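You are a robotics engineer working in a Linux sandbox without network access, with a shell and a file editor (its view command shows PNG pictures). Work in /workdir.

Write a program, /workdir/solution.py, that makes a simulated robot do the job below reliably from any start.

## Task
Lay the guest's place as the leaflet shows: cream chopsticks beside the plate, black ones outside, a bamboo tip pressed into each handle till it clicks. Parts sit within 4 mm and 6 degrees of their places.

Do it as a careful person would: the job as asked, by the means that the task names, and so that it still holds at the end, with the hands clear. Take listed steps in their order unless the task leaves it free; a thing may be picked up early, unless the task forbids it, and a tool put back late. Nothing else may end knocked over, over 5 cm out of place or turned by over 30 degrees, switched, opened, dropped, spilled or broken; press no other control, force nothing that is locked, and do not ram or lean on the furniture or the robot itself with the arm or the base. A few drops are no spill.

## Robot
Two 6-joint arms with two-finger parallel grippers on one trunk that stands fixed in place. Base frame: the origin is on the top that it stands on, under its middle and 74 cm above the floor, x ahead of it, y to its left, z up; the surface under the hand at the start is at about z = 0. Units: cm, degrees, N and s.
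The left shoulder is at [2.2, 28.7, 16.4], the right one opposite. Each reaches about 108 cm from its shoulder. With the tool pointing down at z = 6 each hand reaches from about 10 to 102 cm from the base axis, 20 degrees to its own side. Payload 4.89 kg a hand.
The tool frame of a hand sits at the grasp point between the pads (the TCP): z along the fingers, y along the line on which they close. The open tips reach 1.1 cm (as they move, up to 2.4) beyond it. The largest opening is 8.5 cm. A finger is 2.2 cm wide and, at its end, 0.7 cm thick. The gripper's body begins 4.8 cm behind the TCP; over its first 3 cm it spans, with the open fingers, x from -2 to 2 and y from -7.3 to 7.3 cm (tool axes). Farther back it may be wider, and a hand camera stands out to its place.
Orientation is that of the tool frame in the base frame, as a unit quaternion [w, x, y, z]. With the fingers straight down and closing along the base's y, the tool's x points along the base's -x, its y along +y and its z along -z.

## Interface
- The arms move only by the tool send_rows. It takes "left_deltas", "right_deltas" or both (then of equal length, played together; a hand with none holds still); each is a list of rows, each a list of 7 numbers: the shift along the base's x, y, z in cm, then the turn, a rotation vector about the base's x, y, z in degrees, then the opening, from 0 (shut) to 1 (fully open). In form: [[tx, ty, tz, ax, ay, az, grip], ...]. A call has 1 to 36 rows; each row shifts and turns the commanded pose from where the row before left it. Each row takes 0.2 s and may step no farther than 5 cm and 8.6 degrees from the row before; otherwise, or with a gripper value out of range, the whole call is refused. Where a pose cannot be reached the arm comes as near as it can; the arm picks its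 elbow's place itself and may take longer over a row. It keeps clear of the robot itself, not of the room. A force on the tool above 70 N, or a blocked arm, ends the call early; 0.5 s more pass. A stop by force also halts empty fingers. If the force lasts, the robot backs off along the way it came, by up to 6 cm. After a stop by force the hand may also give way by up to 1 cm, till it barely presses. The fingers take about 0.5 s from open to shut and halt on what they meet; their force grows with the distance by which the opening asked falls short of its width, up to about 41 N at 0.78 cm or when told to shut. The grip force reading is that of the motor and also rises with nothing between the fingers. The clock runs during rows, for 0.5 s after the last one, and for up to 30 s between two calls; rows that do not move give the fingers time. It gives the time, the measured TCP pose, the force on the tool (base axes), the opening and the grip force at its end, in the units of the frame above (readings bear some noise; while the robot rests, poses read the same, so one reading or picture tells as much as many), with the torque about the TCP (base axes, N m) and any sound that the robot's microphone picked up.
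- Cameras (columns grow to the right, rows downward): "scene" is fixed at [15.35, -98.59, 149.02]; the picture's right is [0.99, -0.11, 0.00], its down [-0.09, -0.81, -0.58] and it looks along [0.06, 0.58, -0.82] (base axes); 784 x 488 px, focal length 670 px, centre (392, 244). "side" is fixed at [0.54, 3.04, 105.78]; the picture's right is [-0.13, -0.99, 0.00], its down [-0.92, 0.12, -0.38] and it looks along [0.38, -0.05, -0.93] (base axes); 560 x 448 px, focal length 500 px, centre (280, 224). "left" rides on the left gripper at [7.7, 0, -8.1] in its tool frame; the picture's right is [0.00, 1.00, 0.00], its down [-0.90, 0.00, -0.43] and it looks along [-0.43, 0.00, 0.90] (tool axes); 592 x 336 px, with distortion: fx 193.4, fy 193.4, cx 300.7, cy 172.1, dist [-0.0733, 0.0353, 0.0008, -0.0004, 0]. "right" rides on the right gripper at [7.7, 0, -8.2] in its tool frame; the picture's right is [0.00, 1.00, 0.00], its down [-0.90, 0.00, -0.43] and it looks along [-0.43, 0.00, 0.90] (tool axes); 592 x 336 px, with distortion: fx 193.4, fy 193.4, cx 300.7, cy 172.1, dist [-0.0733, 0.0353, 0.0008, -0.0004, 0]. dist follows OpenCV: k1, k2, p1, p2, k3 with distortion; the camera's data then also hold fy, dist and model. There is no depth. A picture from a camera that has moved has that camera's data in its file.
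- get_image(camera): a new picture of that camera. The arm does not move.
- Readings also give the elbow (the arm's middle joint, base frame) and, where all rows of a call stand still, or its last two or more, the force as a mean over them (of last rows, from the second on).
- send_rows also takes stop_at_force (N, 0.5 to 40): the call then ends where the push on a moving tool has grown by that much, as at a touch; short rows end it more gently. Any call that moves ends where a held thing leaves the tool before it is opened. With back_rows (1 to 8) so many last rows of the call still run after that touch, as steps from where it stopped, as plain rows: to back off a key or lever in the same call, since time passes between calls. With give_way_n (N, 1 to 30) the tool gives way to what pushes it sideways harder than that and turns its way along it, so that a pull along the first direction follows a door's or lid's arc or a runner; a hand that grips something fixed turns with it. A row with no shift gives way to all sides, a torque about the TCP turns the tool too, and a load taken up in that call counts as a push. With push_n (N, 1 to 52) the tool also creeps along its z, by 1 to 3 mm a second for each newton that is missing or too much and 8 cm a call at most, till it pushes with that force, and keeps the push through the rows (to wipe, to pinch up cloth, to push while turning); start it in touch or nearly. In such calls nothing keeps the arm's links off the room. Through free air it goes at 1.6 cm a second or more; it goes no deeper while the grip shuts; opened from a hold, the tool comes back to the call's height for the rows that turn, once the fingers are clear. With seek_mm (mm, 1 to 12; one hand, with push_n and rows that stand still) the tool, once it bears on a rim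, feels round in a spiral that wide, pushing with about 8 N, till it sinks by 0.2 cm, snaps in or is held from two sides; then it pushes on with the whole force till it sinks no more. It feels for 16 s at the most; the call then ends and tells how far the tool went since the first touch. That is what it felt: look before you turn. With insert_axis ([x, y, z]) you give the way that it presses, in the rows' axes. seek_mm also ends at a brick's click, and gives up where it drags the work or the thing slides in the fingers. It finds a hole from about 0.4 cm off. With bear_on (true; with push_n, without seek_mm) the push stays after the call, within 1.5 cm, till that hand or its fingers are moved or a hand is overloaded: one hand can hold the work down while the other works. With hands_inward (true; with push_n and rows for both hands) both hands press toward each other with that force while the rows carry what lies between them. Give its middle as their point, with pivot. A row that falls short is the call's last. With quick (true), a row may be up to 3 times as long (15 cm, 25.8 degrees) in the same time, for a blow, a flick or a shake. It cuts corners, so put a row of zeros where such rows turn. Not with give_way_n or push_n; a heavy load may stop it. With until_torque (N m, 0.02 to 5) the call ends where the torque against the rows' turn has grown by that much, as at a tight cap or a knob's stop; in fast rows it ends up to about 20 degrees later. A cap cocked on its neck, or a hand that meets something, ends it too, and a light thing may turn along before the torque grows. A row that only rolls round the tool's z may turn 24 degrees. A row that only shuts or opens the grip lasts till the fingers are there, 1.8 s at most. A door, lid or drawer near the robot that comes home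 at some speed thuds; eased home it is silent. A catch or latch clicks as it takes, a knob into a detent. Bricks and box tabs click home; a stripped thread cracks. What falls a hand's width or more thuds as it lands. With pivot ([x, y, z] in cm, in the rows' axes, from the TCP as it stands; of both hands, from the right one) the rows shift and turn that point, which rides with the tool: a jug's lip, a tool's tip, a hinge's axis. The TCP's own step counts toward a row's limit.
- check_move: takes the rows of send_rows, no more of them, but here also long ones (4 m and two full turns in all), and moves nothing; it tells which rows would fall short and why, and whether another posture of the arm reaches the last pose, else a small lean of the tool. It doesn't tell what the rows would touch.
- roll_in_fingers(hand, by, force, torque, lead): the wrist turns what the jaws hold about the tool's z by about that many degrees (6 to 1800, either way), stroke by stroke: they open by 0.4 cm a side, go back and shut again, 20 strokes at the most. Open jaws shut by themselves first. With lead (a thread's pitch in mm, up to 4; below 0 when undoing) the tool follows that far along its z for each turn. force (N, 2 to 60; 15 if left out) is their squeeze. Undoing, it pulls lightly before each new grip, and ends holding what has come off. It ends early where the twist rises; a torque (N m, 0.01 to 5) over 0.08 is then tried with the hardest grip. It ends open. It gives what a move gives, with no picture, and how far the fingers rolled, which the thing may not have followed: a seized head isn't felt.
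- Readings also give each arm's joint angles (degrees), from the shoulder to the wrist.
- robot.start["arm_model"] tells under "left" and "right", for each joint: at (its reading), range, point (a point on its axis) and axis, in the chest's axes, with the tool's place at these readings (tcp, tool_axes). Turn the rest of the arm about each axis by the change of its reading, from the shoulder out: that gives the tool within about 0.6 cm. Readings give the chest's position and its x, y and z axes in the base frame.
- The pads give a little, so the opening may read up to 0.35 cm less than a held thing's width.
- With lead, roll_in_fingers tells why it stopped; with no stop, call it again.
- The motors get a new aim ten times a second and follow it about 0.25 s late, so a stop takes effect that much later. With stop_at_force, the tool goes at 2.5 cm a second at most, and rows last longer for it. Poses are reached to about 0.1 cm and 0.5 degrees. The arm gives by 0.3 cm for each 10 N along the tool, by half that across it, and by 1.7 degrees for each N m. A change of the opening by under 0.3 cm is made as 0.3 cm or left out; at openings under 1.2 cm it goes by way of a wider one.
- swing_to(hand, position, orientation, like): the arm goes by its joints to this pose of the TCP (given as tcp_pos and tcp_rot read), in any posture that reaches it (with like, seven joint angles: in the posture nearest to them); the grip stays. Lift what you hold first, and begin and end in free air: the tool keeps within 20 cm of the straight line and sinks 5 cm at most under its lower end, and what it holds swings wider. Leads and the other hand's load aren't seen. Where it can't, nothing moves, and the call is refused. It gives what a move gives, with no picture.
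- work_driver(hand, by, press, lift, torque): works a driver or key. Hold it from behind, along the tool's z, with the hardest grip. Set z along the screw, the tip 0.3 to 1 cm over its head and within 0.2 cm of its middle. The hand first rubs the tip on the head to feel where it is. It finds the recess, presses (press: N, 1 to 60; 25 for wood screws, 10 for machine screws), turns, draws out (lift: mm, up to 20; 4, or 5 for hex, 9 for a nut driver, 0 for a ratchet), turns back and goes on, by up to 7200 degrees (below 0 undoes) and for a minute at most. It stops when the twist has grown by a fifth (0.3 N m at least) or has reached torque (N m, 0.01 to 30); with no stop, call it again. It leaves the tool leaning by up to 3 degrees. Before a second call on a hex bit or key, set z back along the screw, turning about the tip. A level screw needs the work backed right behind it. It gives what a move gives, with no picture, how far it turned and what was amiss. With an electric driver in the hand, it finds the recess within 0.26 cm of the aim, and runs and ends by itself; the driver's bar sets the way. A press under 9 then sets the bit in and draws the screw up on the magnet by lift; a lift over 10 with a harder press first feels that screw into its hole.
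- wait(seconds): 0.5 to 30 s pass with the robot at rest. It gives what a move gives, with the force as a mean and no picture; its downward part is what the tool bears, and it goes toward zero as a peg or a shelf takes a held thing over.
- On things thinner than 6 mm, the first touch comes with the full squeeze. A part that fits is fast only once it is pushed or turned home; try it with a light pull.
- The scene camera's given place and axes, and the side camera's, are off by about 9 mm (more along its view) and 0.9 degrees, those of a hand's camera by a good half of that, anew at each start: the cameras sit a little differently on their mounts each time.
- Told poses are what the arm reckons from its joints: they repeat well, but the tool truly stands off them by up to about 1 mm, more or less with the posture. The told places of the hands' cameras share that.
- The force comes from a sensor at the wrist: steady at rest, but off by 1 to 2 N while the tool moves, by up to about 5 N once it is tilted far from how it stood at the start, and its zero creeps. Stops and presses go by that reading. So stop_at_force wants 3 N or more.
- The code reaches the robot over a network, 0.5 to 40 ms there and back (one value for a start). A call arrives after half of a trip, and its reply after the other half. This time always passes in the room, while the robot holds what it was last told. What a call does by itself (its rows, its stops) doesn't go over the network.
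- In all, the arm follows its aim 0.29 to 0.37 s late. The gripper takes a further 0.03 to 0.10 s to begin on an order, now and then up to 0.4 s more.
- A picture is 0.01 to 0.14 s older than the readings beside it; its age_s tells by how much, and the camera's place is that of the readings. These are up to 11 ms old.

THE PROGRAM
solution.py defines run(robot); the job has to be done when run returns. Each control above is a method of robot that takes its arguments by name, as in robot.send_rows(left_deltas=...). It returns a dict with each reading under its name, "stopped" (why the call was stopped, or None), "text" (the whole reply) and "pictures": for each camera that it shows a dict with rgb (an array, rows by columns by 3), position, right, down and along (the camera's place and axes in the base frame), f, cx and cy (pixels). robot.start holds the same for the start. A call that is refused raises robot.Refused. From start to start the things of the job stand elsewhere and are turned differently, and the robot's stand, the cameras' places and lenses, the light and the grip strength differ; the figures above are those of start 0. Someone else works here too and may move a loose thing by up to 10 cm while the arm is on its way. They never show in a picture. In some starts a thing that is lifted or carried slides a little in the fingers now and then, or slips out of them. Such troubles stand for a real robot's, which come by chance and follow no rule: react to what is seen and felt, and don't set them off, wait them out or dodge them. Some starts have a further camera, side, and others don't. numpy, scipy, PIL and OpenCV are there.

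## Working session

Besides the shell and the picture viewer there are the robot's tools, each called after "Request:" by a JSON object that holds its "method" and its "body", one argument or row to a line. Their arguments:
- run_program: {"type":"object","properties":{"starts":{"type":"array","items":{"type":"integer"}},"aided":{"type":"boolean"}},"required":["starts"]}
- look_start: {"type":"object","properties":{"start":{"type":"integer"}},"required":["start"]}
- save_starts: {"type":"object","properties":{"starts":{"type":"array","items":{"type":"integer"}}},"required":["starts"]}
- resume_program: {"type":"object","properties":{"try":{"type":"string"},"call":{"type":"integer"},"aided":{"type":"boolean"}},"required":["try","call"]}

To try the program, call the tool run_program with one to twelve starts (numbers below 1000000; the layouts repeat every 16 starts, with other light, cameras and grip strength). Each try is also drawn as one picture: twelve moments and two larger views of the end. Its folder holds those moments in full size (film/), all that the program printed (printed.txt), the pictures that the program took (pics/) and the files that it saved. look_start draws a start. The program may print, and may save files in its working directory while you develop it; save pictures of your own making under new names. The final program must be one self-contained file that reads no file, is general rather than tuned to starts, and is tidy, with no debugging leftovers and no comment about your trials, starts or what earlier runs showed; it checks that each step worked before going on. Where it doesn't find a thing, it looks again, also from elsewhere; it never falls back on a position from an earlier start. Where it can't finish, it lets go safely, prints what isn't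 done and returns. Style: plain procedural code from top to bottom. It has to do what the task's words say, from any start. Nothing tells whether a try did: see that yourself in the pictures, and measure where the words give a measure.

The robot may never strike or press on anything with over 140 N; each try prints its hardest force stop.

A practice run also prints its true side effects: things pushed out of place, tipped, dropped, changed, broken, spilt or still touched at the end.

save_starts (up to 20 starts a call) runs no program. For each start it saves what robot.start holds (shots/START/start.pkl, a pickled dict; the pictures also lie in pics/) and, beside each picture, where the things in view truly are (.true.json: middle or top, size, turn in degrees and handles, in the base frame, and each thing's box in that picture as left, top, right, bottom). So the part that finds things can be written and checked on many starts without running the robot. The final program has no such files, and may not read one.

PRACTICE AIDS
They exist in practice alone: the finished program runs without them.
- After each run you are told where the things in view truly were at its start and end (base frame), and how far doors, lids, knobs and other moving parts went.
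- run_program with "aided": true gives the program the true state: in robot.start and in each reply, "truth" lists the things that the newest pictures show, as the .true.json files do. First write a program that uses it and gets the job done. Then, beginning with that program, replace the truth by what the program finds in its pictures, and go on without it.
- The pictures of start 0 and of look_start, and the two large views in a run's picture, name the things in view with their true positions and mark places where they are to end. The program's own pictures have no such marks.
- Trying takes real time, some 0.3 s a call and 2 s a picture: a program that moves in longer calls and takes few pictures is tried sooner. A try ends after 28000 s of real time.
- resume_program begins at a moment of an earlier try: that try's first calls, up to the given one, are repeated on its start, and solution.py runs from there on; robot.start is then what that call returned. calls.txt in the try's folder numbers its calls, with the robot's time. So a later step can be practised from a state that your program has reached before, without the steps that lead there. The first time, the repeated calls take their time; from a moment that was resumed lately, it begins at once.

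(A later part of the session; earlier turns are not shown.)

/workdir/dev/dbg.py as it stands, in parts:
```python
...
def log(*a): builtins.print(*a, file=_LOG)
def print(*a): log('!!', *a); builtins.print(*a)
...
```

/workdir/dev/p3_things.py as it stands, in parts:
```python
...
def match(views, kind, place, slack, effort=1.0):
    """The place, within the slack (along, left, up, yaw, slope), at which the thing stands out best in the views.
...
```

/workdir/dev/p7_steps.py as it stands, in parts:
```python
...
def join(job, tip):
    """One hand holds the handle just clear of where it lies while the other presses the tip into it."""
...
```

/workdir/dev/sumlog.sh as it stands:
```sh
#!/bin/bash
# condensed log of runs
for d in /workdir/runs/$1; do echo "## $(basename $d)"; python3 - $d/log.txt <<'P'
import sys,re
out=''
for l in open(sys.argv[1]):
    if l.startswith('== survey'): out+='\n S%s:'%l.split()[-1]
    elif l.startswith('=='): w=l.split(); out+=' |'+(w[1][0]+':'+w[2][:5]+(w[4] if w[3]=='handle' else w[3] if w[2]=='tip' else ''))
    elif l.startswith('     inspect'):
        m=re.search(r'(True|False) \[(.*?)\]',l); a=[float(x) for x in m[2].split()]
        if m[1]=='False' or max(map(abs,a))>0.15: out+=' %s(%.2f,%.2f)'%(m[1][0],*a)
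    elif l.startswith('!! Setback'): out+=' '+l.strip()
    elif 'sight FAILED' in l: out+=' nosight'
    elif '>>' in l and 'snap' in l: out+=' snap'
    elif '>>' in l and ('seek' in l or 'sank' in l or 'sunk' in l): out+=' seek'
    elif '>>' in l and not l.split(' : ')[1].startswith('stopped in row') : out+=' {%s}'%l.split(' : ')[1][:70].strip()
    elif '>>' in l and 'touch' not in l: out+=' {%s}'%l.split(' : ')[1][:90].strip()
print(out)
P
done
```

Request:
{"method": "run_program", "body": {
  "starts": [12,28,14,30,0,2,4,10],
  "aided": true
}}

```text
start 12: the program ran to its end; ended at 685 s after 467 calls; force stops 0; side effects: none; picture: runs/034_start12/film.png
truly, at the start (base frame, cm): lacquer place board middle [32.2, 3.3, 0.7], turned -90.0 degrees; chopstick rest middle [19.8, 43.7, 1.4], turned -91.0 degrees; bone plate middle [36.8, 40.2, 1.7], turned -91.0 degrees; handleless cup middle [24.4, 32.6, 3.1], turned -91.0 degrees; cream chopstick handle middle [24.5, -22.0, 2.2], turned -88.0 degrees; cream chopstick handle middle [24.7, -27.0, 2.2], turned -88.0 degrees; black chopstick handle middle [24.9, -32.0, 2.2], turned -88.0 degrees; black chopstick handle middle [25.0, -37.0, 2.2], turned -88.0 degrees; bamboo tip middle [39.6, -21.6, 2.0], turned -88.0 degrees; bamboo tip middle [39.8, -26.6, 2.0], turned -88.0 degrees; bamboo tip middle [39.9, -31.5, 2.0], turned -88.0 degrees; bamboo tip middle [40.1, -36.6, 2.0], turned -88.0 degrees; place setting leaflet middle [59.0, -2.0, 13.3], turned -87.0 degrees
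truly, at the end (base frame, cm): lacquer place board middle [32.1, 3.5, 0.7], turned -91.0 degrees; chopstick rest middle [37.6, -4.8, 1.9], turned -91.0 degrees; bone plate middle [27.6, 11.5, 2.2], turned 42.0 degrees; handleless cup middle [40.3, 11.2, 3.6], turned -90.0 degrees; cream chopstick handle middle [29.9, -0.1, 2.0], turned -91.0 degrees; cream chopstick handle middle [29.8, -2.9, 2.0], turned -91.0 degrees; black chopstick handle middle [29.8, -6.6, 2.0], turned -91.0 degrees; black chopstick handle middle [29.9, -9.2, 2.0], turned -91.0 degrees; bamboo tip middle [41.0, -0.4, 2.8], turned -90.0 degrees; bamboo tip middle [40.9, -3.1, 2.7], turned -90.0 degrees; bamboo tip middle [40.9, -6.8, 2.8], turned -92.0 degrees; bamboo tip middle [41.0, -9.4, 2.8], turned -89.0 degrees; china tray middle [30.8, 40.3, 0.7], turned -91.0 degrees; red napkin middle [51.5, -83.9, 2.3], its own corners [[47.6, -81.2, 0.1], [51.3, -93.6, 0.1], [55.8, -82.3, 3.9], [54.8, -72.1, 0.4]], 18% lying open; chopstick tray middle [30.7, -29.3, 1.1], turned -88.0 degrees
The place is laid.
errors [0.17 0.1  0.14 0.09 0.22 0.07 0.22 0.07 0.18 0.13 0.23]
calls {'send_rows': 256, 'check_move': 130, 'get_image': 81} real 1482 cpu 40

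start 28: the program ran to its end; ended at 925 s after 683 calls; force stops 0; side effects: none; picture: runs/034_start28/film.png
truly, at the start (base frame, cm): lacquer place board middle [32.2, 3.3, 0.7], turned -90.0 degrees; chopstick rest middle [19.8, 43.7, 1.4], turned -91.0 degrees; bone plate middle [36.8, 40.2, 1.7], turned -91.0 degrees; handleless cup middle [24.4, 32.6, 3.1], turned -91.0 degrees; cream chopstick handle middle [24.5, -22.0, 2.2], turned -88.0 degrees; cream chopstick handle middle [24.7, -27.0, 2.2], turned -88.0 degrees; black chopstick handle middle [24.9, -32.0, 2.2], turned -88.0 degrees; black chopstick handle middle [25.0, -37.0, 2.2], turned -88.0 degrees; bamboo tip middle [39.6, -21.6, 2.0], turned -88.0 degrees; bamboo tip middle [39.8, -26.6, 2.0], turned -88.0 degrees; bamboo tip middle [39.9, -31.5, 2.0], turned -88.0 degrees; bamboo tip middle [40.1, -36.6, 2.0], turned -88.0 degrees; place setting leaflet middle [59.0, -2.0, 13.3], turned -87.0 degrees; chopstick tray middle [30.7, -29.4, 1.1], turned -88.0 degrees
truly, at the end (base frame, cm): lacquer place board middle [32.2, 3.3, 0.7], turned -90.0 degrees; chopstick rest middle [37.7, -4.9, 1.9], turned -91.0 degrees; bone plate middle [27.4, 11.2, 2.2], turned 40.0 degrees; handleless cup middle [40.4, 11.1, 3.6], turned -96.0 degrees; cream chopstick handle middle [30.0, -0.4, 2.0], turned -91.0 degrees; cream chopstick handle middle [29.7, -3.0, 2.0], turned -91.0 degrees; black chopstick handle middle [29.9, -6.8, 2.0], turned -91.0 degrees; black chopstick handle middle [29.8, -9.4, 2.0], turned -90.0 degrees; bamboo tip middle [41.1, -0.5, 2.8], turned -89.0 degrees; bamboo tip middle [40.8, -3.1, 2.7], turned -89.0 degrees; bamboo tip middle [41.0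, -6.9, 2.8], turned -92.0 degrees; bamboo tip middle [41.0, -9.5, 2.8], turned -89.0 degrees; china tray middle [30.8, 40.3, 0.7], turned -91.0 degrees; red napkin middle [51.5, -83.9, 2.3], its own corners [[47.6, -81.2, 0.1], [51.3, -93.6, 0.1], [55.8, -82.3, 3.9], [54.8, -72.1, 0.4]], 18% lying open; chopstick tray middle [30.7, -29.3, 1.1], turned -88.0 degrees
Setback: no hand can take the chopstick rest.
Setback: no hand can take the chopstick rest.
Setback: no cup part is where one was expected.
The place is laid.
errors [0.08 0.05 0.27 0.06 0.14 0.08 0.35 0.12 0.11 0.09 0.13]
calls {'send_rows': 333, 'check_move': 218, 'get_image': 132} real 2019 cpu 53

start 14: the program ran to its end; ended at 787 s after 522 calls; force stops 0; side effects: none; picture: runs/034_start14/film.png
truly, at the start (base frame, cm): lacquer place board middle [30.5, -1.2, 0.7], turned 86.0 degrees; chopstick rest middle [25.5, 36.4, 1.4], turned -88.0 degrees; bone plate middle [42.6, 33.9, 1.7], turned -88.0 degrees; handleless cup middle [30.7, 25.6, 3.1], turned -88.0 degrees; cream chopstick handle middle [32.1, -26.0, 2.2], turned -90.0 degrees; cream chopstick handle middle [32.1, -31.0, 2.2], turned -90.0 degrees; black chopstick handle middle [32.1, -36.0, 2.2], turned -90.0 degrees; black chopstick handle middle [32.1, -41.0, 2.2], turned -90.0 degrees; bamboo tip middle [47.3, -26.0, 2.0], turned -90.0 degrees; bamboo tip middle [47.3, -31.0, 2.0], turned -90.0 degrees; bamboo tip middle [47.3, -36.0, 2.0], turned -90.0 degrees; bamboo tip middle [47.3, -41.0, 2.0], turned -90.0 degrees; place setting leaflet middle [66.0, -0.9, 13.3], turned -90.0 degrees; chopstick tray middle [38.1, -33.5, 1.1], turned -90.0 degrees; china tray middle [36.6, 33.7, 0.7],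 turned -88.0 degrees
truly, at the end (base frame, cm): lacquer place board middle [30.5, -1.2, 0.7], turned 86.0 degrees; chopstick rest middle [25.7, 7.4, 1.9], turned -94.0 degrees; bone plate middle [34.7, -9.4, 2.2], turned 56.0 degrees; handleless cup middle [21.7, -8.4, 3.6], turned -95.0 degrees; cream chopstick handle middle [33.1, 2.4, 2.0], turned 86.0 degrees; cream chopstick handle middle [33.3, 5.0, 2.0], turned 86.0 degrees; black chopstick handle middle [33.4, 8.8, 2.0], turned 86.0 degrees; black chopstick handle middle [33.7, 11.3, 2.0], turned 86.0 degrees; bamboo tip middle [22.0, 3.2, 2.7], turned 84.0 degrees; bamboo tip middle [22.2, 5.8, 2.7], turned 87.0 degrees; bamboo tip middle [22.3, 9.6, 2.8], turned 84.0 degrees; bamboo tip middle [22.6, 12.2, 2.8], turned 86.0 degrees; china tray middle [36.6, 33.7, 0.7], turned -88.0 degrees; chopstick tray middle [38.1, -33.5, 1.1], turned -90.0 degrees
The place is laid.
errors [0.06 0.16 0.17 0.1  0.09 0.23 0.23 0.09 0.14 0.1  0.11]
calls {'send_rows': 274, 'check_move': 162, 'get_image': 86} real 1683 cpu 43

start 30: the program ran to its end; ended at 718 s after 476 calls; force stops 0; side effects: none; picture: runs/034_start30/film.png
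truly, at the start (base frame, cm): lacquer place board middle [30.5, -1.2, 0.7], turned 86.0 degrees; chopstick rest middle [25.5, 36.5, 1.4], turned -88.0 degrees; bone plate middle [42.6, 33.9, 1.7], turned -88.0 degrees; handleless cup middle [30.7, 25.7, 3.1], turned -88.0 degrees; cream chopstick handle middle [32.2, -26.0, 2.2], turned -90.0 degrees; cream chopstick handle middle [32.2, -31.0, 2.2], turned -90.0 degrees; black chopstick handle middle [32.2, -36.0, 2.2], turned -90.0 degrees; black chopstick handle middle [32.2, -41.0, 2.2], turned -90.0 degrees; bamboo tip middle [47.3, -26.0, 2.0], turned -90.0 degrees; bamboo tip middle [47.3, -31.0, 2.0], turned -90.0 degrees; bamboo tip middle [47.3, -35.9, 2.0], turned -90.0 degrees; bamboo tip middle [47.3, -41.0, 2.0], turned -90.0 degrees; place setting leaflet middle [66.0, -0.9, 13.3], turned -90.0 degrees; chopstick tray middle [38.1, -33.5, 1.1], turned -90.0 degrees; china tray middle [36.6, 33.7, 0.7], turned -88.0 degrees
truly, at the end (base frame, cm): lacquer place board middle [30.5, -1.2, 0.7], turned 86.0 degrees; chopstick rest middle [25.6, 7.3, 1.9], turned -94.0 degrees; bone plate middle [34.7, -9.3, 2.2], turned 61.0 degrees; handleless cup middle [21.8, -8.6, 3.6], turned -94.0 degrees; cream chopstick handle middle [33.1, 2.4, 2.0], turned 86.0 degrees; cream chopstick handle middle [33.3, 4.9, 2.0], turned 86.0 degrees; black chopstick handle middle [33.5, 8.7, 2.0], turned 86.0 degrees; black chopstick handle middle [33.7, 11.3, 2.0], turned 86.0 degrees; bamboo tip middle [22.0, 3.1, 2.7], turned 88.0 degrees; bamboo tip middle [22.2, 5.7, 2.8], turned 84.0 degrees; bamboo tip middle [22.3, 9.5, 2.8], turned 85.0 degrees; bamboo tip middle [22.6, 12.1, 2.8], turned 87.0 degrees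; china tray middle [36.6, 33.7, 0.7], turned -88.0 degrees; chopstick tray middle [38.1, -33.5, 1.1], turned -90.0 degrees
The place is laid.
errors [0.09 0.16 0.15 0.08 0.08 0.22 0.17 0.06 0.11 0.26 0.01]
calls {'send_rows': 243, 'check_move': 157, 'get_image': 76} real 1628 cpu 46

start 0: the program ran to its end; ended at 760 s after 528 calls; force stops 0; side effects: none; picture: runs/034_start0/film.png
truly, at the start (base frame, cm): lacquer place board middle [30.2, 3.4, 0.7], turned -86.0 degrees; chopstick rest middle [26.2, 43.2, 1.4], turned -93.0 degrees; bone plate middle [43.0, 39.0, 1.7], turned -93.0 degrees; handleless cup middle [30.4, 32.0, 3.1], turned -93.0 degrees; cream chopstick handle middle [25.9, -22.2, 2.2], turned -87.0 degrees; cream chopstick handle middle [26.2, -27.2, 2.2], turned -87.0 degrees; black chopstick handle middle [26.4, -32.2, 2.2], turned -87.0 degrees; black chopstick handle middle [26.7, -37.2, 2.2], turned -87.0 degrees; bamboo tip middle [41.0, -21.5, 2.0], turned -87.0 degrees; bamboo tip middle [41.3, -26.5, 2.0], turned -87.0 degrees; bamboo tip middle [41.5, -31.4, 2.0], turned -87.0 degrees; bamboo tip middle [41.8, -36.5, 2.0], turned -87.0 degrees; place setting leaflet middle [58.6, 3.5, 13.3], turned -90.0 degrees; china tray middle [37.0, 39.4, 0.7], turned -93.0 degrees; chopstick tray middle [32.2, -29.4, 1.1], turned -87.0 degrees
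truly, at the end (base frame, cm): lacquer place board middle [30.2, 3.4, 0.7], turned -86.0 degrees; chopstick rest middle [36.3, -4.4, 1.9], turned -86.0 degrees; bone plate middle [24.9, 10.8, 2.2], turned -21.0 degrees; handleless cup middle [37.8, 11.7, 3.6], turned -89.0 degrees; cream chopstick handle middle [28.0, -0.5, 2.0], turned -86.0 degrees; cream chopstick handle middle [28.3, -3.1, 2.0], turned -86.0 degrees; black chopstick handle middle [28.7, -6.8, 2.0], turned -86.0 degrees; black chopstick handle middle [28.9, -9.4, 2.0], turned -86.0 degrees; bamboo tip middle [39.1, 0.3, 2.7], turned -85.0 degrees; bamboo tip middle [39.4, -2.3, 2.7], turned -85.0 degrees; bamboo tip middle [39.8, -6.1, 2.8], turned -88.0 degrees; bamboo tip middle [40.0, -8.7, 2.8], turned -85.0 degrees; china tray middle [37.0, 39.4, 0.7], turned -93.0 degrees; red napkin middle [51.5, -83.8, 2.3], its own corners [[47.6, -81.2, 0.1], [51.3, -93.6, 0.1], [55.9, -82.3, 3.9], [54.9, -72.1, 0.4]], 18% lying open; chopstick tray middle [32.3, -29.5, 1.1], turned -87.0 degrees
The place is laid.
errors [0.07 0.27 0.16 0.05 0.05 0.33 0.23 0.08 0.08 0.02 0.02]
calls {'send_rows': 278, 'check_move': 150, 'get_image': 100} real 1637 cpu 42

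start 2: the program ran to its end; ended at 637 s after 452 calls; force stops 0; side effects: none; picture: runs/034_start2/film.png
truly, at the start (base frame, cm): lacquer place board middle [37.6, 9.5, 0.7], turned -90.0 degrees; chopstick rest middle [25.4, 44.8, 1.4], turned -88.0 degrees; bone plate middle [42.5, 42.2, 1.7], turned -88.0 degrees; handleless cup middle [30.6, 34.0, 3.1], turned -88.0 degrees; cream chopstick handle middle [30.8, -14.9, 2.2], turned -91.0 degrees; cream chopstick handle middle [30.7, -19.9, 2.2], turned -91.0 degrees; black chopstick handle middle [30.6, -24.9, 2.2], turned -91.0 degrees; black chopstick handle middle [30.5, -29.9, 2.2], turned -91.0 degrees; bamboo tip middle [45.9, -15.3, 2.0], turned -91.0 degrees; bamboo tip middle [45.8, -20.3, 2.0], turned -91.0 degrees; bamboo tip middle [45.7, -25.2, 2.0], turned -91.0 degrees; bamboo tip middle [45.6, -30.3, 2.0], turned -91.0 degrees; place setting leaflet middle [65.3, 10.9, 13.3], turned -93.0 degrees; chopstick tray middle [36.6, -22.6, 1.1], turned -91.0 degrees; china tray middle [36.5, 42.0, 0.7], turned -88.0 degrees
truly, at the end (base frame, cm): lacquer place board middle [37.6, 9.5, 0.7], turned -90.0 degrees; chopstick rest middle [43.1, 1.3, 1.9], turned -90.0 degrees; bone plate middle [32.8, 17.4, 2.2], turned -18.0 degrees; handleless cup middle [45.7, 17.3, 3.6], turned -91.0 degrees; cream chopstick handle middle [35.3, 5.7, 2.0], turned -90.0 degrees; cream chopstick handle middle [35.5, 3.1, 2.0], turned -90.0 degrees; black chopstick handle middle [35.4, -0.7, 2.0], turned -90.0 degrees; black chopstick handle middle [35.4, -3.3, 2.0], turned -90.0 degrees; bamboo tip middle [46.5, 5.7, 2.7], turned -88.0 degrees; bamboo tip middle [46.6,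 3.2, 2.8], turned -88.0 degrees; bamboo tip middle [46.6, -0.6, 2.8], turned -91.0 degrees; bamboo tip middle [46.5, -3.3, 2.8], turned -88.0 degrees; china tray middle [36.5, 42.0, 0.7], turned -88.0 degrees; red napkin middle [56.5, -78.9, 2.3], its own corners [[52.6, -76.2, 0.1], [56.3, -88.6, 0.1], [60.8, -77.3, 3.9], [59.8, -67.1, 0.4]], 18% lying open
The place is laid.
errors [0.02 0.15 0.14 0.11 0.11 0.19 0.07 0.06 0.14 0.08 0.15]
calls {'send_rows': 246, 'check_move': 127, 'get_image': 79} real 1449 cpu 41

start 4: the program ran to its end; ended at 778 s after 556 calls; force stops 0; side effects: none; picture: runs/034_start4/film.png
truly, at the start (base frame, cm): lacquer place board middle [31.0, 4.3, 0.7], turned -92.0 degrees; chopstick rest middle [23.6, 42.5, 1.4], turned -91.0 degrees; bone plate middle [40.6, 39.0, 1.7], turned -91.0 degrees; handleless cup middle [28.3, 31.4, 3.1], turned -91.0 degrees; cream chopstick handle middle [26.3, -20.2, 2.2], turned -92.0 degrees; cream chopstick handle middle [26.2, -25.2, 2.2], turned -92.0 degrees; black chopstick handle middle [26.0, -30.2, 2.2], turned -92.0 degrees; black chopstick handle middle [25.8, -35.2, 2.2], turned -92.0 degrees; bamboo tip middle [41.4, -20.8, 2.0], turned -92.0 degrees; bamboo tip middle [41.2, -25.8, 2.0], turned -92.0 degrees; bamboo tip middle [41.1, -30.7, 2.0], turned -92.0 degrees; bamboo tip middle [40.9, -35.8, 2.0], turned -92.0 degrees; place setting leaflet middle [61.1, -0.7, 13.3], turned -90.0 degrees; chopstick tray middle [32.0, -27.9, 1.1], turned -92.0 degrees
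truly, at the end (base frame, cm): lacquer place board middle [31.2, 4.1, 0.7], turned -93.0 degrees; chopstick rest middle [36.3, -4.3, 1.9], turned -93.0 degrees; bone plate middle [26.9, 12.3, 2.2], turned -50.0 degrees; handleless cup middle [39.7, 11.5, 3.6], turned -95.0 degrees; cream chopstick handle middle [28.8, 0.5, 2.0], turned -93.0 degrees; cream chopstick handle middle [28.6, -2.1, 2.0], turned -93.0 degrees; black chopstick handle middle [28.6, -5.8, 2.0], turned -93.0 degrees; black chopstick handle middle [28.4, -8.5, 2.0], turned -93.0 degrees; bamboo tip middle [39.9, 0.0, 2.8], turned -91.0 degrees; bamboo tip middle [39.7, -2.6, 2.7], turned -91.0 degrees; bamboo tip middle [39.7, -6.4, 2.8], turned -94.0 degrees; bamboo tip middle [39.5, -9.1, 2.8], turned -92.0 degrees; china tray middle [34.6, 39.1, 0.7], turned -91.0 degrees; red napkin middle [51.5, -83.9, 2.3], its own corners [[47.6, -81.2, 0.1], [51.3, -93.6, 0.1], [55.8, -82.3, 3.9], [54.8, -72.1, 0.4]], 18% lying open
Setback: no plate part is where one was expected.
The place is laid.
errors [0.06 0.05 0.11 0.12 0.04 0.08 0.21 0.06 0.11 0.05 0.25]
calls {'send_rows': 295, 'check_move': 159, 'get_image': 102} real 1745 cpu 47

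start 10: the program ran to its end; ended at 649 s after 452 calls; force stops 0; side effects: none; picture: runs/034_start10/film.png
truly, at the start (base frame, cm): lacquer place board middle [35.1, -1.6, 0.7], turned -95.0 degrees; chopstick rest middle [24.6, 35.2, 1.4], turned -91.0 degrees; bone plate middle [41.5, 31.6, 1.7], turned -91.0 degrees; handleless cup middle [29.2, 24.1, 3.1], turned -91.0 degrees; cream chopstick handle middle [32.1, -26.0, 2.2], turned -90.0 degrees; cream chopstick handle middle [32.1, -31.0, 2.2], turned -90.0 degrees; black chopstick handle middle [32.1, -36.0, 2.2], turned -90.0 degrees; black chopstick handle middle [32.1, -41.0, 2.2], turned -90.0 degrees; bamboo tip middle [47.3, -26.0, 2.0], turned -90.0 degrees; bamboo tip middle [47.3, -31.0, 2.0], turned -90.0 degrees; bamboo tip middle [47.3, -36.0, 2.0], turned -90.0 degrees; bamboo tip middle [47.3, -41.0, 2.0], turned -90.0 degrees; place setting leaflet middle [66.4, 1.4, 13.3], turned -89.0 degrees; chopstick tray middle [38.1, -33.5, 1.1], turned -90.0 degrees; china tray middle [35.5, 31.7, 0.7], turned -91.0 degrees
truly, at the end (base frame, cm): lacquer place board middle [35.2, -1.6, 0.7], turned -95.0 degrees; chopstick rest middle [40.0, -10.3, 1.9], turned -95.0 degrees; bone plate middle [31.2, 6.5, 2.2], turned -25.0 degrees; handleless cup middle [43.9, 5.5, 3.6], turned -97.0 degrees; cream chopstick handle middle [32.4, -5.1, 2.0], turned -95.0 degrees; cream chopstick handle middle [32.3, -7.8, 2.0], turned -95.0 degrees; black chopstick handle middle [32.2, -11.5, 2.0], turned -95.0 degrees; black chopstick handle middle [31.9, -14.1, 2.0], turned -95.0 degrees; bamboo tip middle [43.5, -6.1, 2.7], turned -94.0 degrees; bamboo tip middle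 [43.4, -8.7, 2.7], turned -94.0 degrees; bamboo tip middle [43.3, -12.5, 2.8], turned -97.0 degrees; bamboo tip middle [43.0, -15.1, 2.8], turned -94.0 degrees; china tray middle [35.5, 31.7, 0.7], turned -91.0 degrees; chopstick tray middle [38.1, -33.4, 1.1], turned -90.0 degrees
The place is laid.
errors [0.08 0.31 0.22 0.05 0.08 0.36 0.27 0.11 0.14 0.1  0.14]
calls {'send_rows': 246, 'check_move': 129, 'get_image': 77} real 1421 cpu 43
```

```bash
cd /workdir/dev; ./sumlog.sh "034_*" | cut -c1-700; for s in 0 10 28; do echo $s; grep "^final" ../runs/034_start$s/log.txt | sed -n '2,3p;6,7p'; done
```

```text
## 034_start0

 S10.5: |l:chops |l:cream1 F(-0.02,0.32) T(-0.00,-0.16) |l:cream2 |l:black3 |l:black4 |j:tip1 snap |j:tip2 snap |j:tip3 snap T(0.18,0.01) |j:tip4 snap |l:cup |l:plate
 S628.5: T(0.03,-0.23) F(0.03,-0.28) |l:cream2 T(0.02,-0.18)
 S729.2: T(0.04,-0.27)
## 034_start10

 S9.4: |l:chops {the right tool went since the first touch: [0.06, 0.14, -0.13] [-4.9 -} |l:cream1 |l:cream2 |l:black3 |l:black4 |j:tip1 snap T(0.02,-0.18) |j:tip2 snap |j:tip3 snap |j:tip4 snap |l:cup |l:plate
 S617.3: T(0.05,-0.21)
## 034_start12

 S9.8: |l:chops {the right tool went since the first touch: [-0.14, 0.07, -0.43] [2.5 0} |l:cream1 F(-0.03,0.29) T(0.02,-0.17) |l:cream2 |l:black3 |l:black4 T(0.11,-0.16) |j:tip1 snap F(0.04,-0.81) |l:cream1 |j:tip2 snap |j:tip3 snap |j:tip4 snap |l:cup T(-0.03,-0.18) |l:plate
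 S653.8: T(-0.07,-0.19)
## 034_start14

 S9.5: |l:chops |l:cream1 F(0.08,0.31) F(0.02,0.23) F(0.03,0.38) T(-0.02,0.23) |l:cream2 |l:black3 |l:black4 |j:tip1 snap |j:tip2 snap |j:tip3 snap |j:tip4 snap |l:cup |l:plate
 S755.8:
## 034_start2

 S8.8: |l:chops |l:cream1 T(-0.05,0.18) |l:cream2 |l:black3 |l:black4 |j:tip1 snap |j:tip2 snap F(0.00,-0.27) |l:cream2 |j:tip3 snap |j:tip4 snap |l:cup |l:plate T(-0.16,0.03)
 S606.2:
## 034_start28

 S9.3: |l:chops !! Setback: no hand can take the chopstick rest.
 S117.3: |l:chops !! Setback: no hand can take the chopstick rest.
 S168.7: |m:chops nosight !! Setback: no cup part is where one was expected.
 S217.4: |m:chops |l:chops |l:cream1 |l:cream2 |l:black3 |l:black4 |j:tip1 snap |j:tip2 snap |j:tip3 snap |j:tip4 snap |l:cup |l:plate
 S793.9: F(-0.12,-0.30) T(-0.08,-0.22) |l:cream1
 S894.4:
## 034_start30

 S8.8: |l:chops |l:cream1 |l:cream2 |l:black3 |l:black4 T(0.16,-0.09) |j:tip1 snap |j:tip2 snap |j:tip3 snap |j:tip4 snap |l:cup T(-0.19,-0.02) |l:plate
 S686.0: T(-0.22,-0.03)
## 034_start4

 S9.9: |l:chops {the right tool went since the first touch: [0.14, -0.27, -0.04] [1.6 4} |l:cream1 |l:cream2 |l:black3 |l:black4 |j:tip1 snap F(0.04,-0.20) |l:cream1 T(0.04,0.16) |j:tip2 snap T(0.05,-0.19) |j:tip3 snap |j:tip4 snap |l:cup F(0.15,-0.19) |l:plate nosight !! Setback: no plate part is where one was expected.
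 S646.0: T(-0.01,0.16) |l:plate
 S747.0:
0
final cream handle 1 [ 0.04 -0.27 -0.04]
final cream handle 2 [ 0.05 -0.15 -0.04]
final tip 1 [ 0.01 -0.29 -0.15]
final tip 2 [ 0.03 -0.17 -0.15]
10
final cream handle 1 [ 0.02 -0.3  -0.04]
final cream handle 2 [ 0.12 -0.18 -0.04]
final tip 1 [ 0.1  -0.31 -0.15]
final tip 2 [ 0.1  -0.2  -0.15]
28
final cream handle 1 [ 0.01  0.02 -0.04]
final cream handle 2 [ 0.01 -0.27 -0.04]
final tip 1 [ 0.05 -0.03 -0.05]
final tip 2 [ 0.05 -0.32 -0.15]
```

```bash
cd /workdir/dev; grep -n "inspect cream\|sight cream" ../runs/034_start10/log.txt | cut -c1-200; echo; sed -n 44,90p ../runs/034_start28/log.txt | cut -c1-230
```

```text
69:     sight cream moved [0.07 0.01 0.   0.06 0.  ] err [ 0.03  0.03  0.   -0.07  0.  ] clar [1.64]
73:     sight cream moved [ 0.01  0.14 -0.    0.02  0.  ] err [ 0.02  0.07  0.01  0.26 -0.1 ] clar [1.12]
79:     sight cream moved [-0.07 -0.03  0.   -0.07  0.  ] err [-0.09 -0.03  0.04  0.19  0.1 ] clar [1.11]
80:     inspect cream handle 1 True [ 0.02 -0.05] board err [-0.04 -0.  ]
84:     sight cream moved [ 0.13  0.01  0.   -0.11  0.  ] err [ 0.1   0.03  0.   -0.08  0.  ] clar [1.37]
88:     sight cream moved [-0.06  0.06  0.   -0.24  0.  ] err [-0.02  0.02  0.01  0.06  0.  ] clar [1.11]
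95:     sight cream moved [-0.03 -0.02  0.   -0.14  0.  ] err [-0.06  0.04  0.04 -0.08  0.1 ] clar [1.12]
96:     inspect cream handle 2 True [-0.04 -0.01] board err [-0.04 -0.  ]
137:     sight cream moved [0.12 0.02 0.   0.11 0.  ] err [ 0.03 -0.01  0.04 -0.7   0.1 ] clar [1.45]
142:     sight cream moved [ 0.17  0.22  0.   -0.65  0.  ] err [ 0.19  0.12 -0.01 -0.35  0.1 ] clar [1.22]
151:     sight cream moved [-0.    0.06  0.    0.82  0.  ] err [0.17 0.11 0.03 0.25 0.17] clar [1.11]
157:     sight cream moved [-0.21 -0.08  0.   -0.6   0.  ] err [-0.02  0.11  0.03 -0.36  0.1 ] clar [1.2]
158:     inspect cream handle 1 True [ 0.02 -0.18] board err [-0.03  0.02]
170:     sight cream moved [ 0.06 -0.07 -0.    0.49  0.  ] err [-0.01  0.07  0.04  0.41  0.1 ] clar [1.4]
175:     sight cream moved [ 0.17  0.1   0.   -0.18  0.  ] err [0.14 0.08 0.03 0.23 0.1 ] clar [1.34]
179:     sight cream moved [-0.    0.1   0.    1.22  0.  ] err [0.2  0.17 0.05 1.46 0.1 ] clar [0.79]
189:     sight cream moved [-0.18  0.01  0.   -0.78  0.  ] err [ 0.01  0.06 -0.07  0.76  0.1 ] clar [1.35]
193:     sight cream moved [ 0.16  0.13  0.   -0.42  0.  ] err [ 0.19  0.1   0.   -0.67  0.1 ] clar [1.11]
201:     sight cream moved [ 0.   -0.05 -0.    0.49  0.  ] err [ 0.22 -0.02  0.01 -0.29  0.3 ] clar [1.19]
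207:     sight cream moved [-0.26  0.01 -0.   -0.46  0.  ] err [-0.09  0.08  0.03 -0.4   0.1 ] clar [1.22]
210:     sight cream moved [0.13 0.02 0.   0.06 0.  ] err [ 0.04  0.1   0.03 -0.34  0.1 ] clar [1.1 1.1]
211:     inspect cream handle 2 True [ 0.03 -0.06] board err [-0.07  0.01]
316:     sight cream moved [-0.27  0.04  0.   -0.12  0.  ] err [ 0.03 -0.05  0.02  0.1   0.1 ] clar [1.28]
317:     inspect cream handle 1 True [ 0.05 -0.21] board err [-0.07 -0.01]
319:     sight cream moved [-0.11 -0.03  0.   -0.44  0.  ] err [ 0.02  0.07  0.03 -0.06  0.1 ] clar [1.15]
320:     inspect cream handle 2 True [ 0.04 -0.12] board err [-0.05 -0.01]

   unreach ['plan_carry', 'carry'] [('right', array([ 38., -10.,  13., -91.,  25.,   0.]))] right hand would fall short: row 2, 3 (row 2: the arm would meet the other arm; short by 7.5 cm and 0.0 degree
   unreach ['plan_carry', 'carry'] [('right', array([ 38., -13.,  13., -91.,  25.,   0.]))] right hand would fall short: row 2 (row 2: the arm would meet the robot's body; short by 0.3 cm and 0.0 degree
   unreach ['plan_carry', 'carry'] [('right', array([38.,  0., 13., 89., 25.,  0.]))] right hand would fall short: row 2, 3 (row 2: the arm would meet the other arm; short by 7.5 cm and 0.0 degree
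   unreach ['plan_carry', 'carry'] [('right', array([38.,  4., 13., 89., 25.,  0.]))] right hand would fall short: row 2 (row 2: the arm would meet the robot's body; short by 0.3 cm and 0.0 degree
   unreach ['plan_carry', 'carry'] [('right', array([ 38.,  -7.,  14., -91.,   8.,   0.]))] right hand would fall short: row 2, 3 (row 2: the arm would meet the other arm; short by 9.7 cm and 0.0 degree
   unreach ['plan_carry', 'carry'] [('right', array([ 38., -12.,  14., -91.,  10.,   0.]))] right hand would fall short: row 2, 3 (row 2: the arm would meet the other arm; short by 4.4 cm and 0.0 degree
   unreach ['plan_carry', 'carry'] [('right', array([38., -3., 14., 89.,  8.,  0.]))] right hand would fall short: row 2, 3, 4 (row 2: the arm would meet the other arm; short by 9.7 cm and 0.0 deg
   unreach ['plan_carry', 'carry'] [('right', array([38.,  3., 14., 89., 10.,  0.]))] right hand would fall short: row 2, 3 (row 2: the arm would meet the other arm; short by 4.4 cm and 0.0 degree
!! Setback: no hand can take the chopstick rest.
     miss left ['travel', 'park'] [ 0.01 -0.07  0.02  0.11  0.    0.  ]
== survey t 117.3
     miss left ['travel', 'find_board'] [ 0.09 -0.05  0.    0.01  0.15  0.12]
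  [v020 left find_board survey call 88]
     miss left ['travel', 'sweep'] [ 0.07  0.01 -0.01 -0.01  0.28 -0.16]
  [v021 left sweep survey call 91]
  [v022 left sweep survey call 94]
  [v023 left sweep survey call 97]
  [v024 left sweep survey call 100]
     miss left ['travel', 'sweep'] [ 0.07 -0.11  0.02  0.01  0.03  0.08]
  [v025 left sweep survey call 103]
     miss left ['travel', 'park'] [-0.01 -0.12  0.04  0.   -0.11 -0.23]
  [v026 right sweep survey call 109]
     miss right ['travel', 'sweep'] [-0.07  0.03 -0.05 -0.08 -0.05 -0.01]
  [v027 right sweep survey call 112]
  [v028 right sweep survey call 115]
  [v029 right sweep survey call 118]
     miss right ['travel', 'sweep'] [ 0.03 -0.1   0.03  0.   -0.05  0.  ]
  [v030 right sweep survey call 121]
   board [ 32.19   3.31   1.   -90.35   0.  ] mount {'left': array([ 0.04,  0.44, -0.43,  0.38, -0.4 , -0.25]), 'right': array([ 0.02, -0.52, -0.18, -0.02, -0.09,  0.82])} cpu 3 leaf [55.89  3.66 13.19  3.   63.  ]
   stock chopstick rest [19.73 43.68  1.4  89.08  0.  ] False [ 0.02 -0.07  0.    0.08  0.  ]
   stock cream handle 1 [ 24.6  -22.04   2.2    1.89   0.  ] False [ 0.1  -0.04  0.   -0.11  0.  ]
   stock cream handle 2 [ 24.73 -27.04   2.2    1.71   0.  ] False [ 0.03 -0.04  0.   -0.29  0.  ]
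   stock black handle 3 [ 24.82 -32.     2.2    1.79   0.  ] False [-0.08  0.    0.   -0.21  0.  ]
   stock black handle 4 [ 24.97 -37.06   2.2    1.75   0.  ] False [-0.03 -0.05  0.   -0.25  0.  ]
   stock tip 1 [ 39.61 -21.62   2.     2.03   0.  ] False [ 0.01 -0.02  0.    0.03  0.  ]
   stock tip 2 [ 39.75 -26.63   2.     1.7    0.  ] False [-0.05 -0.03  0.   -0.3   0.  ]
   stock tip 3 [ 39.94 -31.53   2.     1.66   0.  ] False [ 0.03 -0.03  0.   -0.34  0.  ]
   stock tip 4 [ 40.07 -36.64   2.     2.05   0.  ] False [-0.03 -0.04  0.    0.05  0.  ]
   stock cup [24.34 32.63  3.1  -4.95  0.  ] False [-0.06  0.03  0.    0.  ]
   stock plate [36.7  40.23  1.7  -1.57  0.  ] False [-0.1   0.03  0.    0.  ]
== lay chopstick rest [19.73 43.68  1.4  89.08  0.  ] t 154.8
     miss left ['travel', 'park'] [-0.05 -0.06  0.03 -0.11 -0.11 -0.11]
   unreach ['plan_carry', 'carry'] [('right', array([ 38., -10.,  13., -90.,  25.,   0.]))] right hand would fall short: row 2, 3 (row 2: the arm would meet the other arm; short by 7.5 cm and 0.0 degree
   unreach ['plan_carry', 'carry'] [('right', array([ 38., -13.,  13., -90.,  25.,   0.]))] right hand would fall short: row 2 (row 2: the arm would meet the robot's body; short by 0.5 cm and 0.0 degree
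   unreach ['plan_carry', 'carry'] [('right', array([38.,  0., 13., 90., 25.,  0.]))] right hand would fall short: row 2, 3 (row 2: the arm would meet the other arm; short by 7.5 cm and 0.0 degree
   unreach ['plan_carry', 'carry'] [('right', array([38.,  4., 13., 90., 25.,  0.]))] right hand would fall short: row 2 (row 2: the arm would meet the robot's body; short by 0.5 cm and 0.0 degree
   unreach ['plan_carry', 'carry'] [('right', array([ 38.,  -7.,  14., -90.,   8.,   0.]))] right hand would fall short: row 2, 3, 4 (row 2: the arm would meet the other arm; short by 9.7 cm and 0.0 deg
```

```bash
cd /workdir/dev; sed -n 44,52p ../runs/034_start12/log.txt | cut -c1-230; echo; grep -n "" ../runs/034_start28/log.txt | sed -n '118,200p' | grep -v "stock\|miss \|sweep survey" | cut -c1-230; grep "stock chop\|stock cup" ../runs/034_start12/log.txt | head -2
```

```text
   stock plate [36.74 40.21  1.7  -4.1   0.  ] False [-0.06  0.01  0.    0.  ]
== lay chopstick rest [19.78 43.7   1.4  88.96  0.  ] t 74.9
   unreach ['plan_carry', 'carry'] [('right', array([ 37., -10.,  13., -90.,  25.,   0.]))] right hand would fall short: row 2, 3 (row 2: the arm would meet the other arm; short by 6.7 cm and 0.0 degree
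   plan ('right', array([ -4.28,   0.  ,   2.32, 180.  ,  25.  ,   0.  ]), 180)
     miss right ['travel', 'take'] [ 0.12 -0.02  0.17  0.03 -0.35 -0.05]
  [v020 right take carry lay call 76]
     sight rest moved [0.   0.08 0.   0.26 0.  ] err [ 0.   -0.1   0.    0.22  0.  ] clar [1.36]
     miss right ['take', 'carry'] [0.07 0.   0.04 0.4  0.07 0.16]
     feel right ['take'] asked 4.02 went 3.97 aside [0.09 0.03 0.01] False [0.7 0.1 1.3]

124:== make_room chopstick rest [19.78 43.64  1.4  89.12  0.  ] t 206.1
126:   plan ('left', array([ 0. ,  0. ,  1.2,  0. , 15. ,  0. ]), 90)
128:  [v042 left take carry make_room call 180]
129:     sight FAILED cup exp-truth [-4.03 -1.06  0.    0.  ]
130:!! Setback: no cup part is where one was expected.
133:== survey t 217.4
134:  [v043 left find_board survey call 186]
151:   board [ 32.18   3.32   1.   -90.28   0.  ] mount {'left': array([ 0.04,  0.44, -0.43,  0.38, -0.4 , -0.25]), 'right': array([ 0.02, -0.52, -0.18, -0.02, -0.09,  0.82])} cpu 5 leaf [55.89  3.66 13.19  3.   63.  ]
163:== make_room chopstick rest [19.72 43.67  1.4  89.11  0.  ] t 252.2
165:   plan ('left', array([0. , 0. , 1.2, 0. , 0. , 0. ]), 90)
166:  [v054 left take carry make_room call 224]
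167:     sight cup moved [0.05 0.03 0.   0.   0.  ] err [-0.06  0.01  0.    0.  ] clar [0.78]
169:     feel left ['take'] asked 4.01 went 4.02 aside [ 0.04 -0.02  0.  ] False [0. 0. 1.]
172:  >> 280.9 left set_down carry make_room : stopped in row 22 (left hand): touch [ 0.5 -0.5  1.3] 5.48
173:     feel left ['set_down'] asked 2.69 went 1.97 aside [-0.02  0.02 -0.  ] True [ 0.5 -0.5  1.3]
174:== lay chopstick rest [19.72 43.67  1.4  89.11  0.  ] t 284.1
176:   unreach ['plan_carry', 'carry'] [('right', array([ 38., -10.,  13., -90.,  25.,   0.]))] right hand would fall short: row 3, 4 (row 3: the arm would meet the other arm; short by 7.7 cm and 0.0 degree
177:   unreach ['plan_carry', 'carry'] [('right', array([ 38., -13.,  13., -90.,  25.,   0.]))] right hand would fall short: row 3 (row 3: the arm would meet the robot's body; short by 0.3 cm and 0.0 degree
178:   unreach ['plan_carry', 'carry'] [('right', array([38.,  0., 13., 90., 25.,  0.]))] right hand would fall short: row 3, 4 (row 3: the arm would meet the other arm; short by 7.7 cm and 0.0 degree
179:   unreach ['plan_carry', 'carry'] [('right', array([38.,  4., 13., 90., 25.,  0.]))] right hand would fall short: row 3 (row 3: the arm would meet the robot's body; short by 0.3 cm and 0.0 degree
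180:   plan ('right', array([ -5.35,   0.  ,   2.15, 180.  ,  45.  ,   0.  ]), 180)
182:  [v055 right take carry lay call 246]
183:     sight rest moved [-0.01 -0.14  0.   -0.19  0.  ] err [ 0.05  0.05  0.   -0.08  0.  ] clar [1.53]
184:     feel right ['take'] asked 4.02 went 3.98 aside [-0.01 -0.08 -0.08] False [-0.1 -1.   0.8]
186:  [v056 right set_down carry lay call 253]
187:     sight rest moved [ 0.06  0.04 -0.    0.16  0.  ] err [ 0.    0.02  0.02 -0.09 -1.54] clar [1.52]
189:  >> 317.3 right set_down carry lay : stopped in row 22 (right hand): touch [ 0.  -1.2  1.4] 2.21
190:     feel right ['set_down'] asked 2.66 went 1.94 aside [ 0.03  0.01 -0.  ] True [ 0.  -1.2  1.4]
192:  [v057 right inspect lay call 260]
193:     sight rest moved [-0.02  0.04  0.   -0.09  0.  ] err [ 0.08 -0.07  0.    0.29  0.  ] clar [1.5]
194:     inspect chopstick rest True [0.01 0.05] board err [-0.   -0.01]
195:== lay cream handle 1 [ 24.6  -22.04   2.2    1.91   0.  ] t 327.0
197:   plan ('right', array([0.3 , 0.  , 2.11, 0.  , 8.  , 0.  ]), 0)
199:  [v058 right take carry lay call 267]
200:     sight cream moved [-0.1   0.    0.   -0.21  0.  ] err [ 0.   -0.04  0.   -0.3   0.  ] clar [1.55]
   stock chopstick rest [19.78 43.7   1.4  88.96  0.  ] False [ 0.   -0.02  0.   -0.04  0.  ]
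   stock cup [24.4  32.65  3.1  -1.54  0.  ] False [-0.    0.05  0.    0.  ]
```

```bash
cd /workdir/dev; cat > st42.py <<'E'
import re,glob,sys,numpy as np,collections
np.set_printoptions(precision=2,suppress=True,linewidth=200)
D=collections.defaultdict(list)
for f in sorted(sum((glob.glob(f'/workdir/runs/{p}_*/log.txt') for p in sys.argv[1:]),[])):
    by='';lane=''
    for l in open(f):
        if l.startswith('== lay') or l.startswith('== join'): lane=l.split('[')[0].split()[-1]
        if l.startswith('== survey'): lane='s'
        m=re.match(r'  \[v(\d+) (\w+) (.*) call',l)
        if m: by=' '.join(m[3].split()[:2]); 
        m=re.match(r'     sight (\w+) moved \[(.*?)\] err \[(.*?)\] clar \[(.*?)\]',l)
        if m and m[1] in('cream','black'):
            e=np.array(m[3].split(),float)
            if abs(e[:2]).max()<1: D[m[1],by,len(m[4].split())].append(e)
for k in sorted(D):
    a=np.array(D[k]); print(k,len(a),'mean',a.mean(0)[[0,1,3]],'sd',a.std(0)[[0,1,3]],'along range',a[:,0].min(),a[:,0].max())
E
python3 st42.py 028 034; for s in 14 0 12; do echo $s; grep -m14 "inspect cream\|sight cream" ../runs/034_start$s/log.txt | cut -c1-120; done
```

```text
('black', 'inspect join', 1) 30 mean [-0.07 -0.01 -0.09] sd [0.12 0.07 0.57] along range -0.34 0.28
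('black', 'inspect join', 2) 2 mean [ 0.04  0.04 -0.54] sd [0.07 0.01 0.18] along range -0.03 0.11
('black', 'inspect lay', 1) 30 mean [-0.06 -0.01 -0.05] sd [0.08 0.06 0.44] along range -0.22 0.12
('black', 'inspect lay', 2) 2 mean [ 0.03  0.04 -0.21] sd [0.04 0.07 0.03] along range -0.02 0.07
('black', 'inspect survey', 1) 38 mean [-0.05 -0.   -0.  ] sd [0.06 0.05 0.32] along range -0.17 0.07
('black', 'join', 1) 30 mean [ 0.    0.05 -0.14] sd [0.06 0.06 0.52] along range -0.12 0.14
('black', 'set_down carry', 1) 30 mean [-0.01  0.04 -0.21] sd [0.08 0.06 0.35] along range -0.18 0.18
('black', 'set_down join', 1) 30 mean [0.   0.01 0.1 ] sd [0.06 0.05 0.31] along range -0.11 0.12
('black', 'take carry', 1) 30 mean [-0.02  0.04 -0.34] sd [0.09 0.06 0.35] along range -0.23 0.12
('black', 'take join', 1) 30 mean [ 0.08  0.03 -0.01] sd [0.19 0.04 0.43] along range -0.28 0.61
('cream', 'inspect join', 1) 30 mean [-0.25  0.01 -0.44] sd [0.22 0.07 0.4 ] along range -0.78 0.03
('cream', 'inspect join', 2) 25 mean [ 0.03  0.03 -0.28] sd [0.09 0.07 0.32] along range -0.23 0.21
('cream', 'inspect lay', 1) 48 mean [-0.03 -0.   -0.16] sd [0.09 0.06 0.35] along range -0.23 0.16
('cream', 'inspect lay', 2) 12 mean [ 0.02 -0.01 -0.08] sd [0.09 0.03 0.26] along range -0.21 0.15
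('cream', 'inspect survey', 1) 38 mean [-0.02  0.03 -0.22] sd [0.09 0.04 0.36] along range -0.25 0.15
('cream', 'inspect survey', 2) 5 mean [-0.03  0.   -0.07] sd [0.11 0.04 0.24] along range -0.17 0.12
('cream', 'join', 1) 32 mean [0.12 0.02 0.13] sd [0.08 0.07 0.46] along range -0.08 0.27
('cream', 'set_down carry', 1) 48 mean [-0.11  0.02 -0.1 ] sd [0.14 0.06 0.34] along range -0.39 0.18
('cream', 'set_down join', 1) 32 mean [0.13 0.02 0.  ] sd [0.16 0.07 0.5 ] along range -0.13 0.87
('cream', 'take carry', 1) 48 mean [-0.01  0.01 -0.08] sd [0.09 0.05 0.23] along range -0.18 0.16
('cream', 'take join', 1) 32 mean [-0.07  0.01  0.  ] sd [0.11 0.04 0.32] along range -0.29 0.13
14
     sight cream moved [0.14 0.04 0.   0.05 0.  ] err [ 0.14  0.05  0.   -0.02  0.  ] clar [1.48]
     sight cream moved [-0.38  0.04 -0.   -0.22  0.  ] err [-0.31  0.06  0.02 -0.59  0.01] clar [1.1]
     sight cream moved [ 0.24 -0.02 -0.    0.04  0.  ] err [ 0.05 -0.03  0.05 -0.09  0.1 ] clar [1.39]
     sight cream moved [ 0.06 -0.   -0.    0.03  0.  ] err [ 0.11 -0.03  0.05 -0.06  0.1 ] clar [1.37 1.14]
     inspect cream handle 1 False [0.08 0.31] board err [0.04 0.  ]
     sight cream moved [-0.29  0.02  0.    0.09  0.  ] err [-0.18 -0.01  0.05  0.03  0.1 ] clar [1.2]
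     sight cream moved [ 0.05  0.1   0.   -0.2   0.  ] err [-0.25  0.05  0.03 -0.16  0.1 ] clar [1.28]
     sight cream moved [ 0.2  -0.01  0.   -0.15  0.  ] err [-0.04  0.04  0.06 -0.33  0.1 ] clar [1.35]
     sight cream moved [ 0.03 -0.02 -0.   -0.04  0.  ] err [-0.    0.02  0.06 -0.36  0.1 ] clar [1.32 1.24]
     inspect cream handle 1 False [0.02 0.23] board err [0.07 0.01]
     sight cream moved [-0.13  0.04 -0.    0.09  0.  ] err [-0.13  0.06  0.06 -0.27  0.1 ] clar [1.35]
     sight cream moved [-0.2  -0.02 -0.    0.03  0.  ] err [-0.22  0.09  0.03 -0.24  0.1 ] clar [1.31]
     sight cream moved [ 0.33 -0.04 -0.    0.04  0.  ] err [ 0.02 -0.    0.06 -0.21  0.1 ] clar [1.24]
     sight cream moved [ 0.07  0.04 -0.    0.02  0.  ] err [ 0.09  0.03  0.06 -0.18  0.1 ] clar [1.21 1.24]
0
     sight cream moved [ 0.21  0.05  0.   -0.05  0.  ] err [ 0.13  0.    0.   -0.33  0.  ] clar [1.28]
     sight cream moved [-0.29 -0.06 -0.   -0.14  0.  ] err [-0.21  0.03  0.1  -0.11  0.03] clar [0.96]
     sight cream moved [ 0.28  0.02 -0.   -0.1   0.  ] err [ 0.14  0.03  0.05 -0.21  0.1 ] clar [0.99]
     sight cream moved [ 0.01  0.03 -0.    0.21  0.  ] err [0.15 0.05 0.05 0.   0.1 ] clar [0.96 1.36]
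     inspect cream handle 1 False [-0.02  0.32] board err [-0.03  0.06]
     sight cream moved [-0.07 -0.04 -0.    0.1   0.  ] err [0.08 0.02 0.05 0.1  0.1 ] clar [1.18]
     sight cream moved [ 0.1  -0.05 -0.   -0.03  0.  ] err [0.18 0.05 0.02 0.07 0.1 ] clar [0.99]
     sight cream moved [-0.24 -0.01  0.   -0.39  0.  ] err [-0.15  0.01  0.03 -0.32  0.1 ] clar [1.11]
     inspect cream handle 1 True [-0.   -0.16] board err [-0.05  0.06]
     sight cream moved [ 0.09  0.03  0.   -0.24  0.  ] err [-0.03  0.01  0.   -0.42  0.  ] clar [1.42]
     sight cream moved [ 0.02 -0.05 -0.   -0.31  0.  ] err [ 0.05 -0.04  0.03 -0.35 -0.1 ] clar [1.3]
     sight cream moved [ 0.07 -0.03 -0.    0.45  0.  ] err [ 0.09 -0.05  0.04  0.57  0.1 ] clar [1.05]
     inspect cream handle 2 True [0.05 0.06] board err [-0.02  0.05]
     sight cream moved [ 0.27 -0.04 -0.    0.21  0.  ] err [ 0.12 -0.03  0.03 -0.11  0.1 ] clar [1.26]
12
     sight cream moved [-0.07  0.03  0.   -0.2   0.  ] err [ 0.04  0.02  0.   -0.09  0.  ] clar [1.24]
     sight cream moved [-0.29  0.05  0.   -0.1   0.  ] err [-0.29  0.04  0.06  0.17  0.13] clar [1.08]
     sight cream moved [ 0.25 -0.02 -0.   -0.25  0.  ] err [ 0.    0.04  0.06 -0.08  0.1 ] clar [1.01]
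     sight cream moved [-0.03 -0.02 -0.    0.17  0.  ] err [-0.03  0.03  0.06  0.09  0.1 ] clar [1.03 1.28]
     inspect cream handle 1 False [-0.03  0.29] board err [-0.07  0.07]
     sight cream moved [ 0.04  0.03  0.   -0.13  0.  ] err [ 0.01  0.06  0.06 -0.04  0.1 ] clar [1.01]
     sight cream moved [ 0.01  0.05 -0.   -0.13  0.  ] err [ 0.02  0.11  0.02 -0.17  0.1 ] clar [1.]
     sight cream moved [-0.13 -0.02  0.   -0.19  0.  ] err [-0.17  0.09  0.04  0.1   0.1 ] clar [1.14]
     inspect cream handle 1 True [ 0.02 -0.17] board err [-0.06  0.08]
     sight cream moved [ 0.05  0.03  0.   -0.15  0.  ] err [-0.05  0.04  0.   -0.23  0.  ] clar [1.48]
     sight cream moved [-0.05  0.02 -0.    0.33  0.  ] err [-0.13  0.05  0.03  0.55  0.13] clar [1.35]
     sight cream moved [ 0.02  0.    0.   -0.89  0.  ] err [-0.17  0.1   0.05 -0.34  0.1 ] clar [1.07]
     inspect cream handle 2 True [ 0.01 -0.02] board err [-0.07  0.09]
     sight cream moved [ 0.16 -0.07  0.    0.06  0.  ] err [-0.01  0.02  0.04  0.16  0.1 ] clar [1.49]
```

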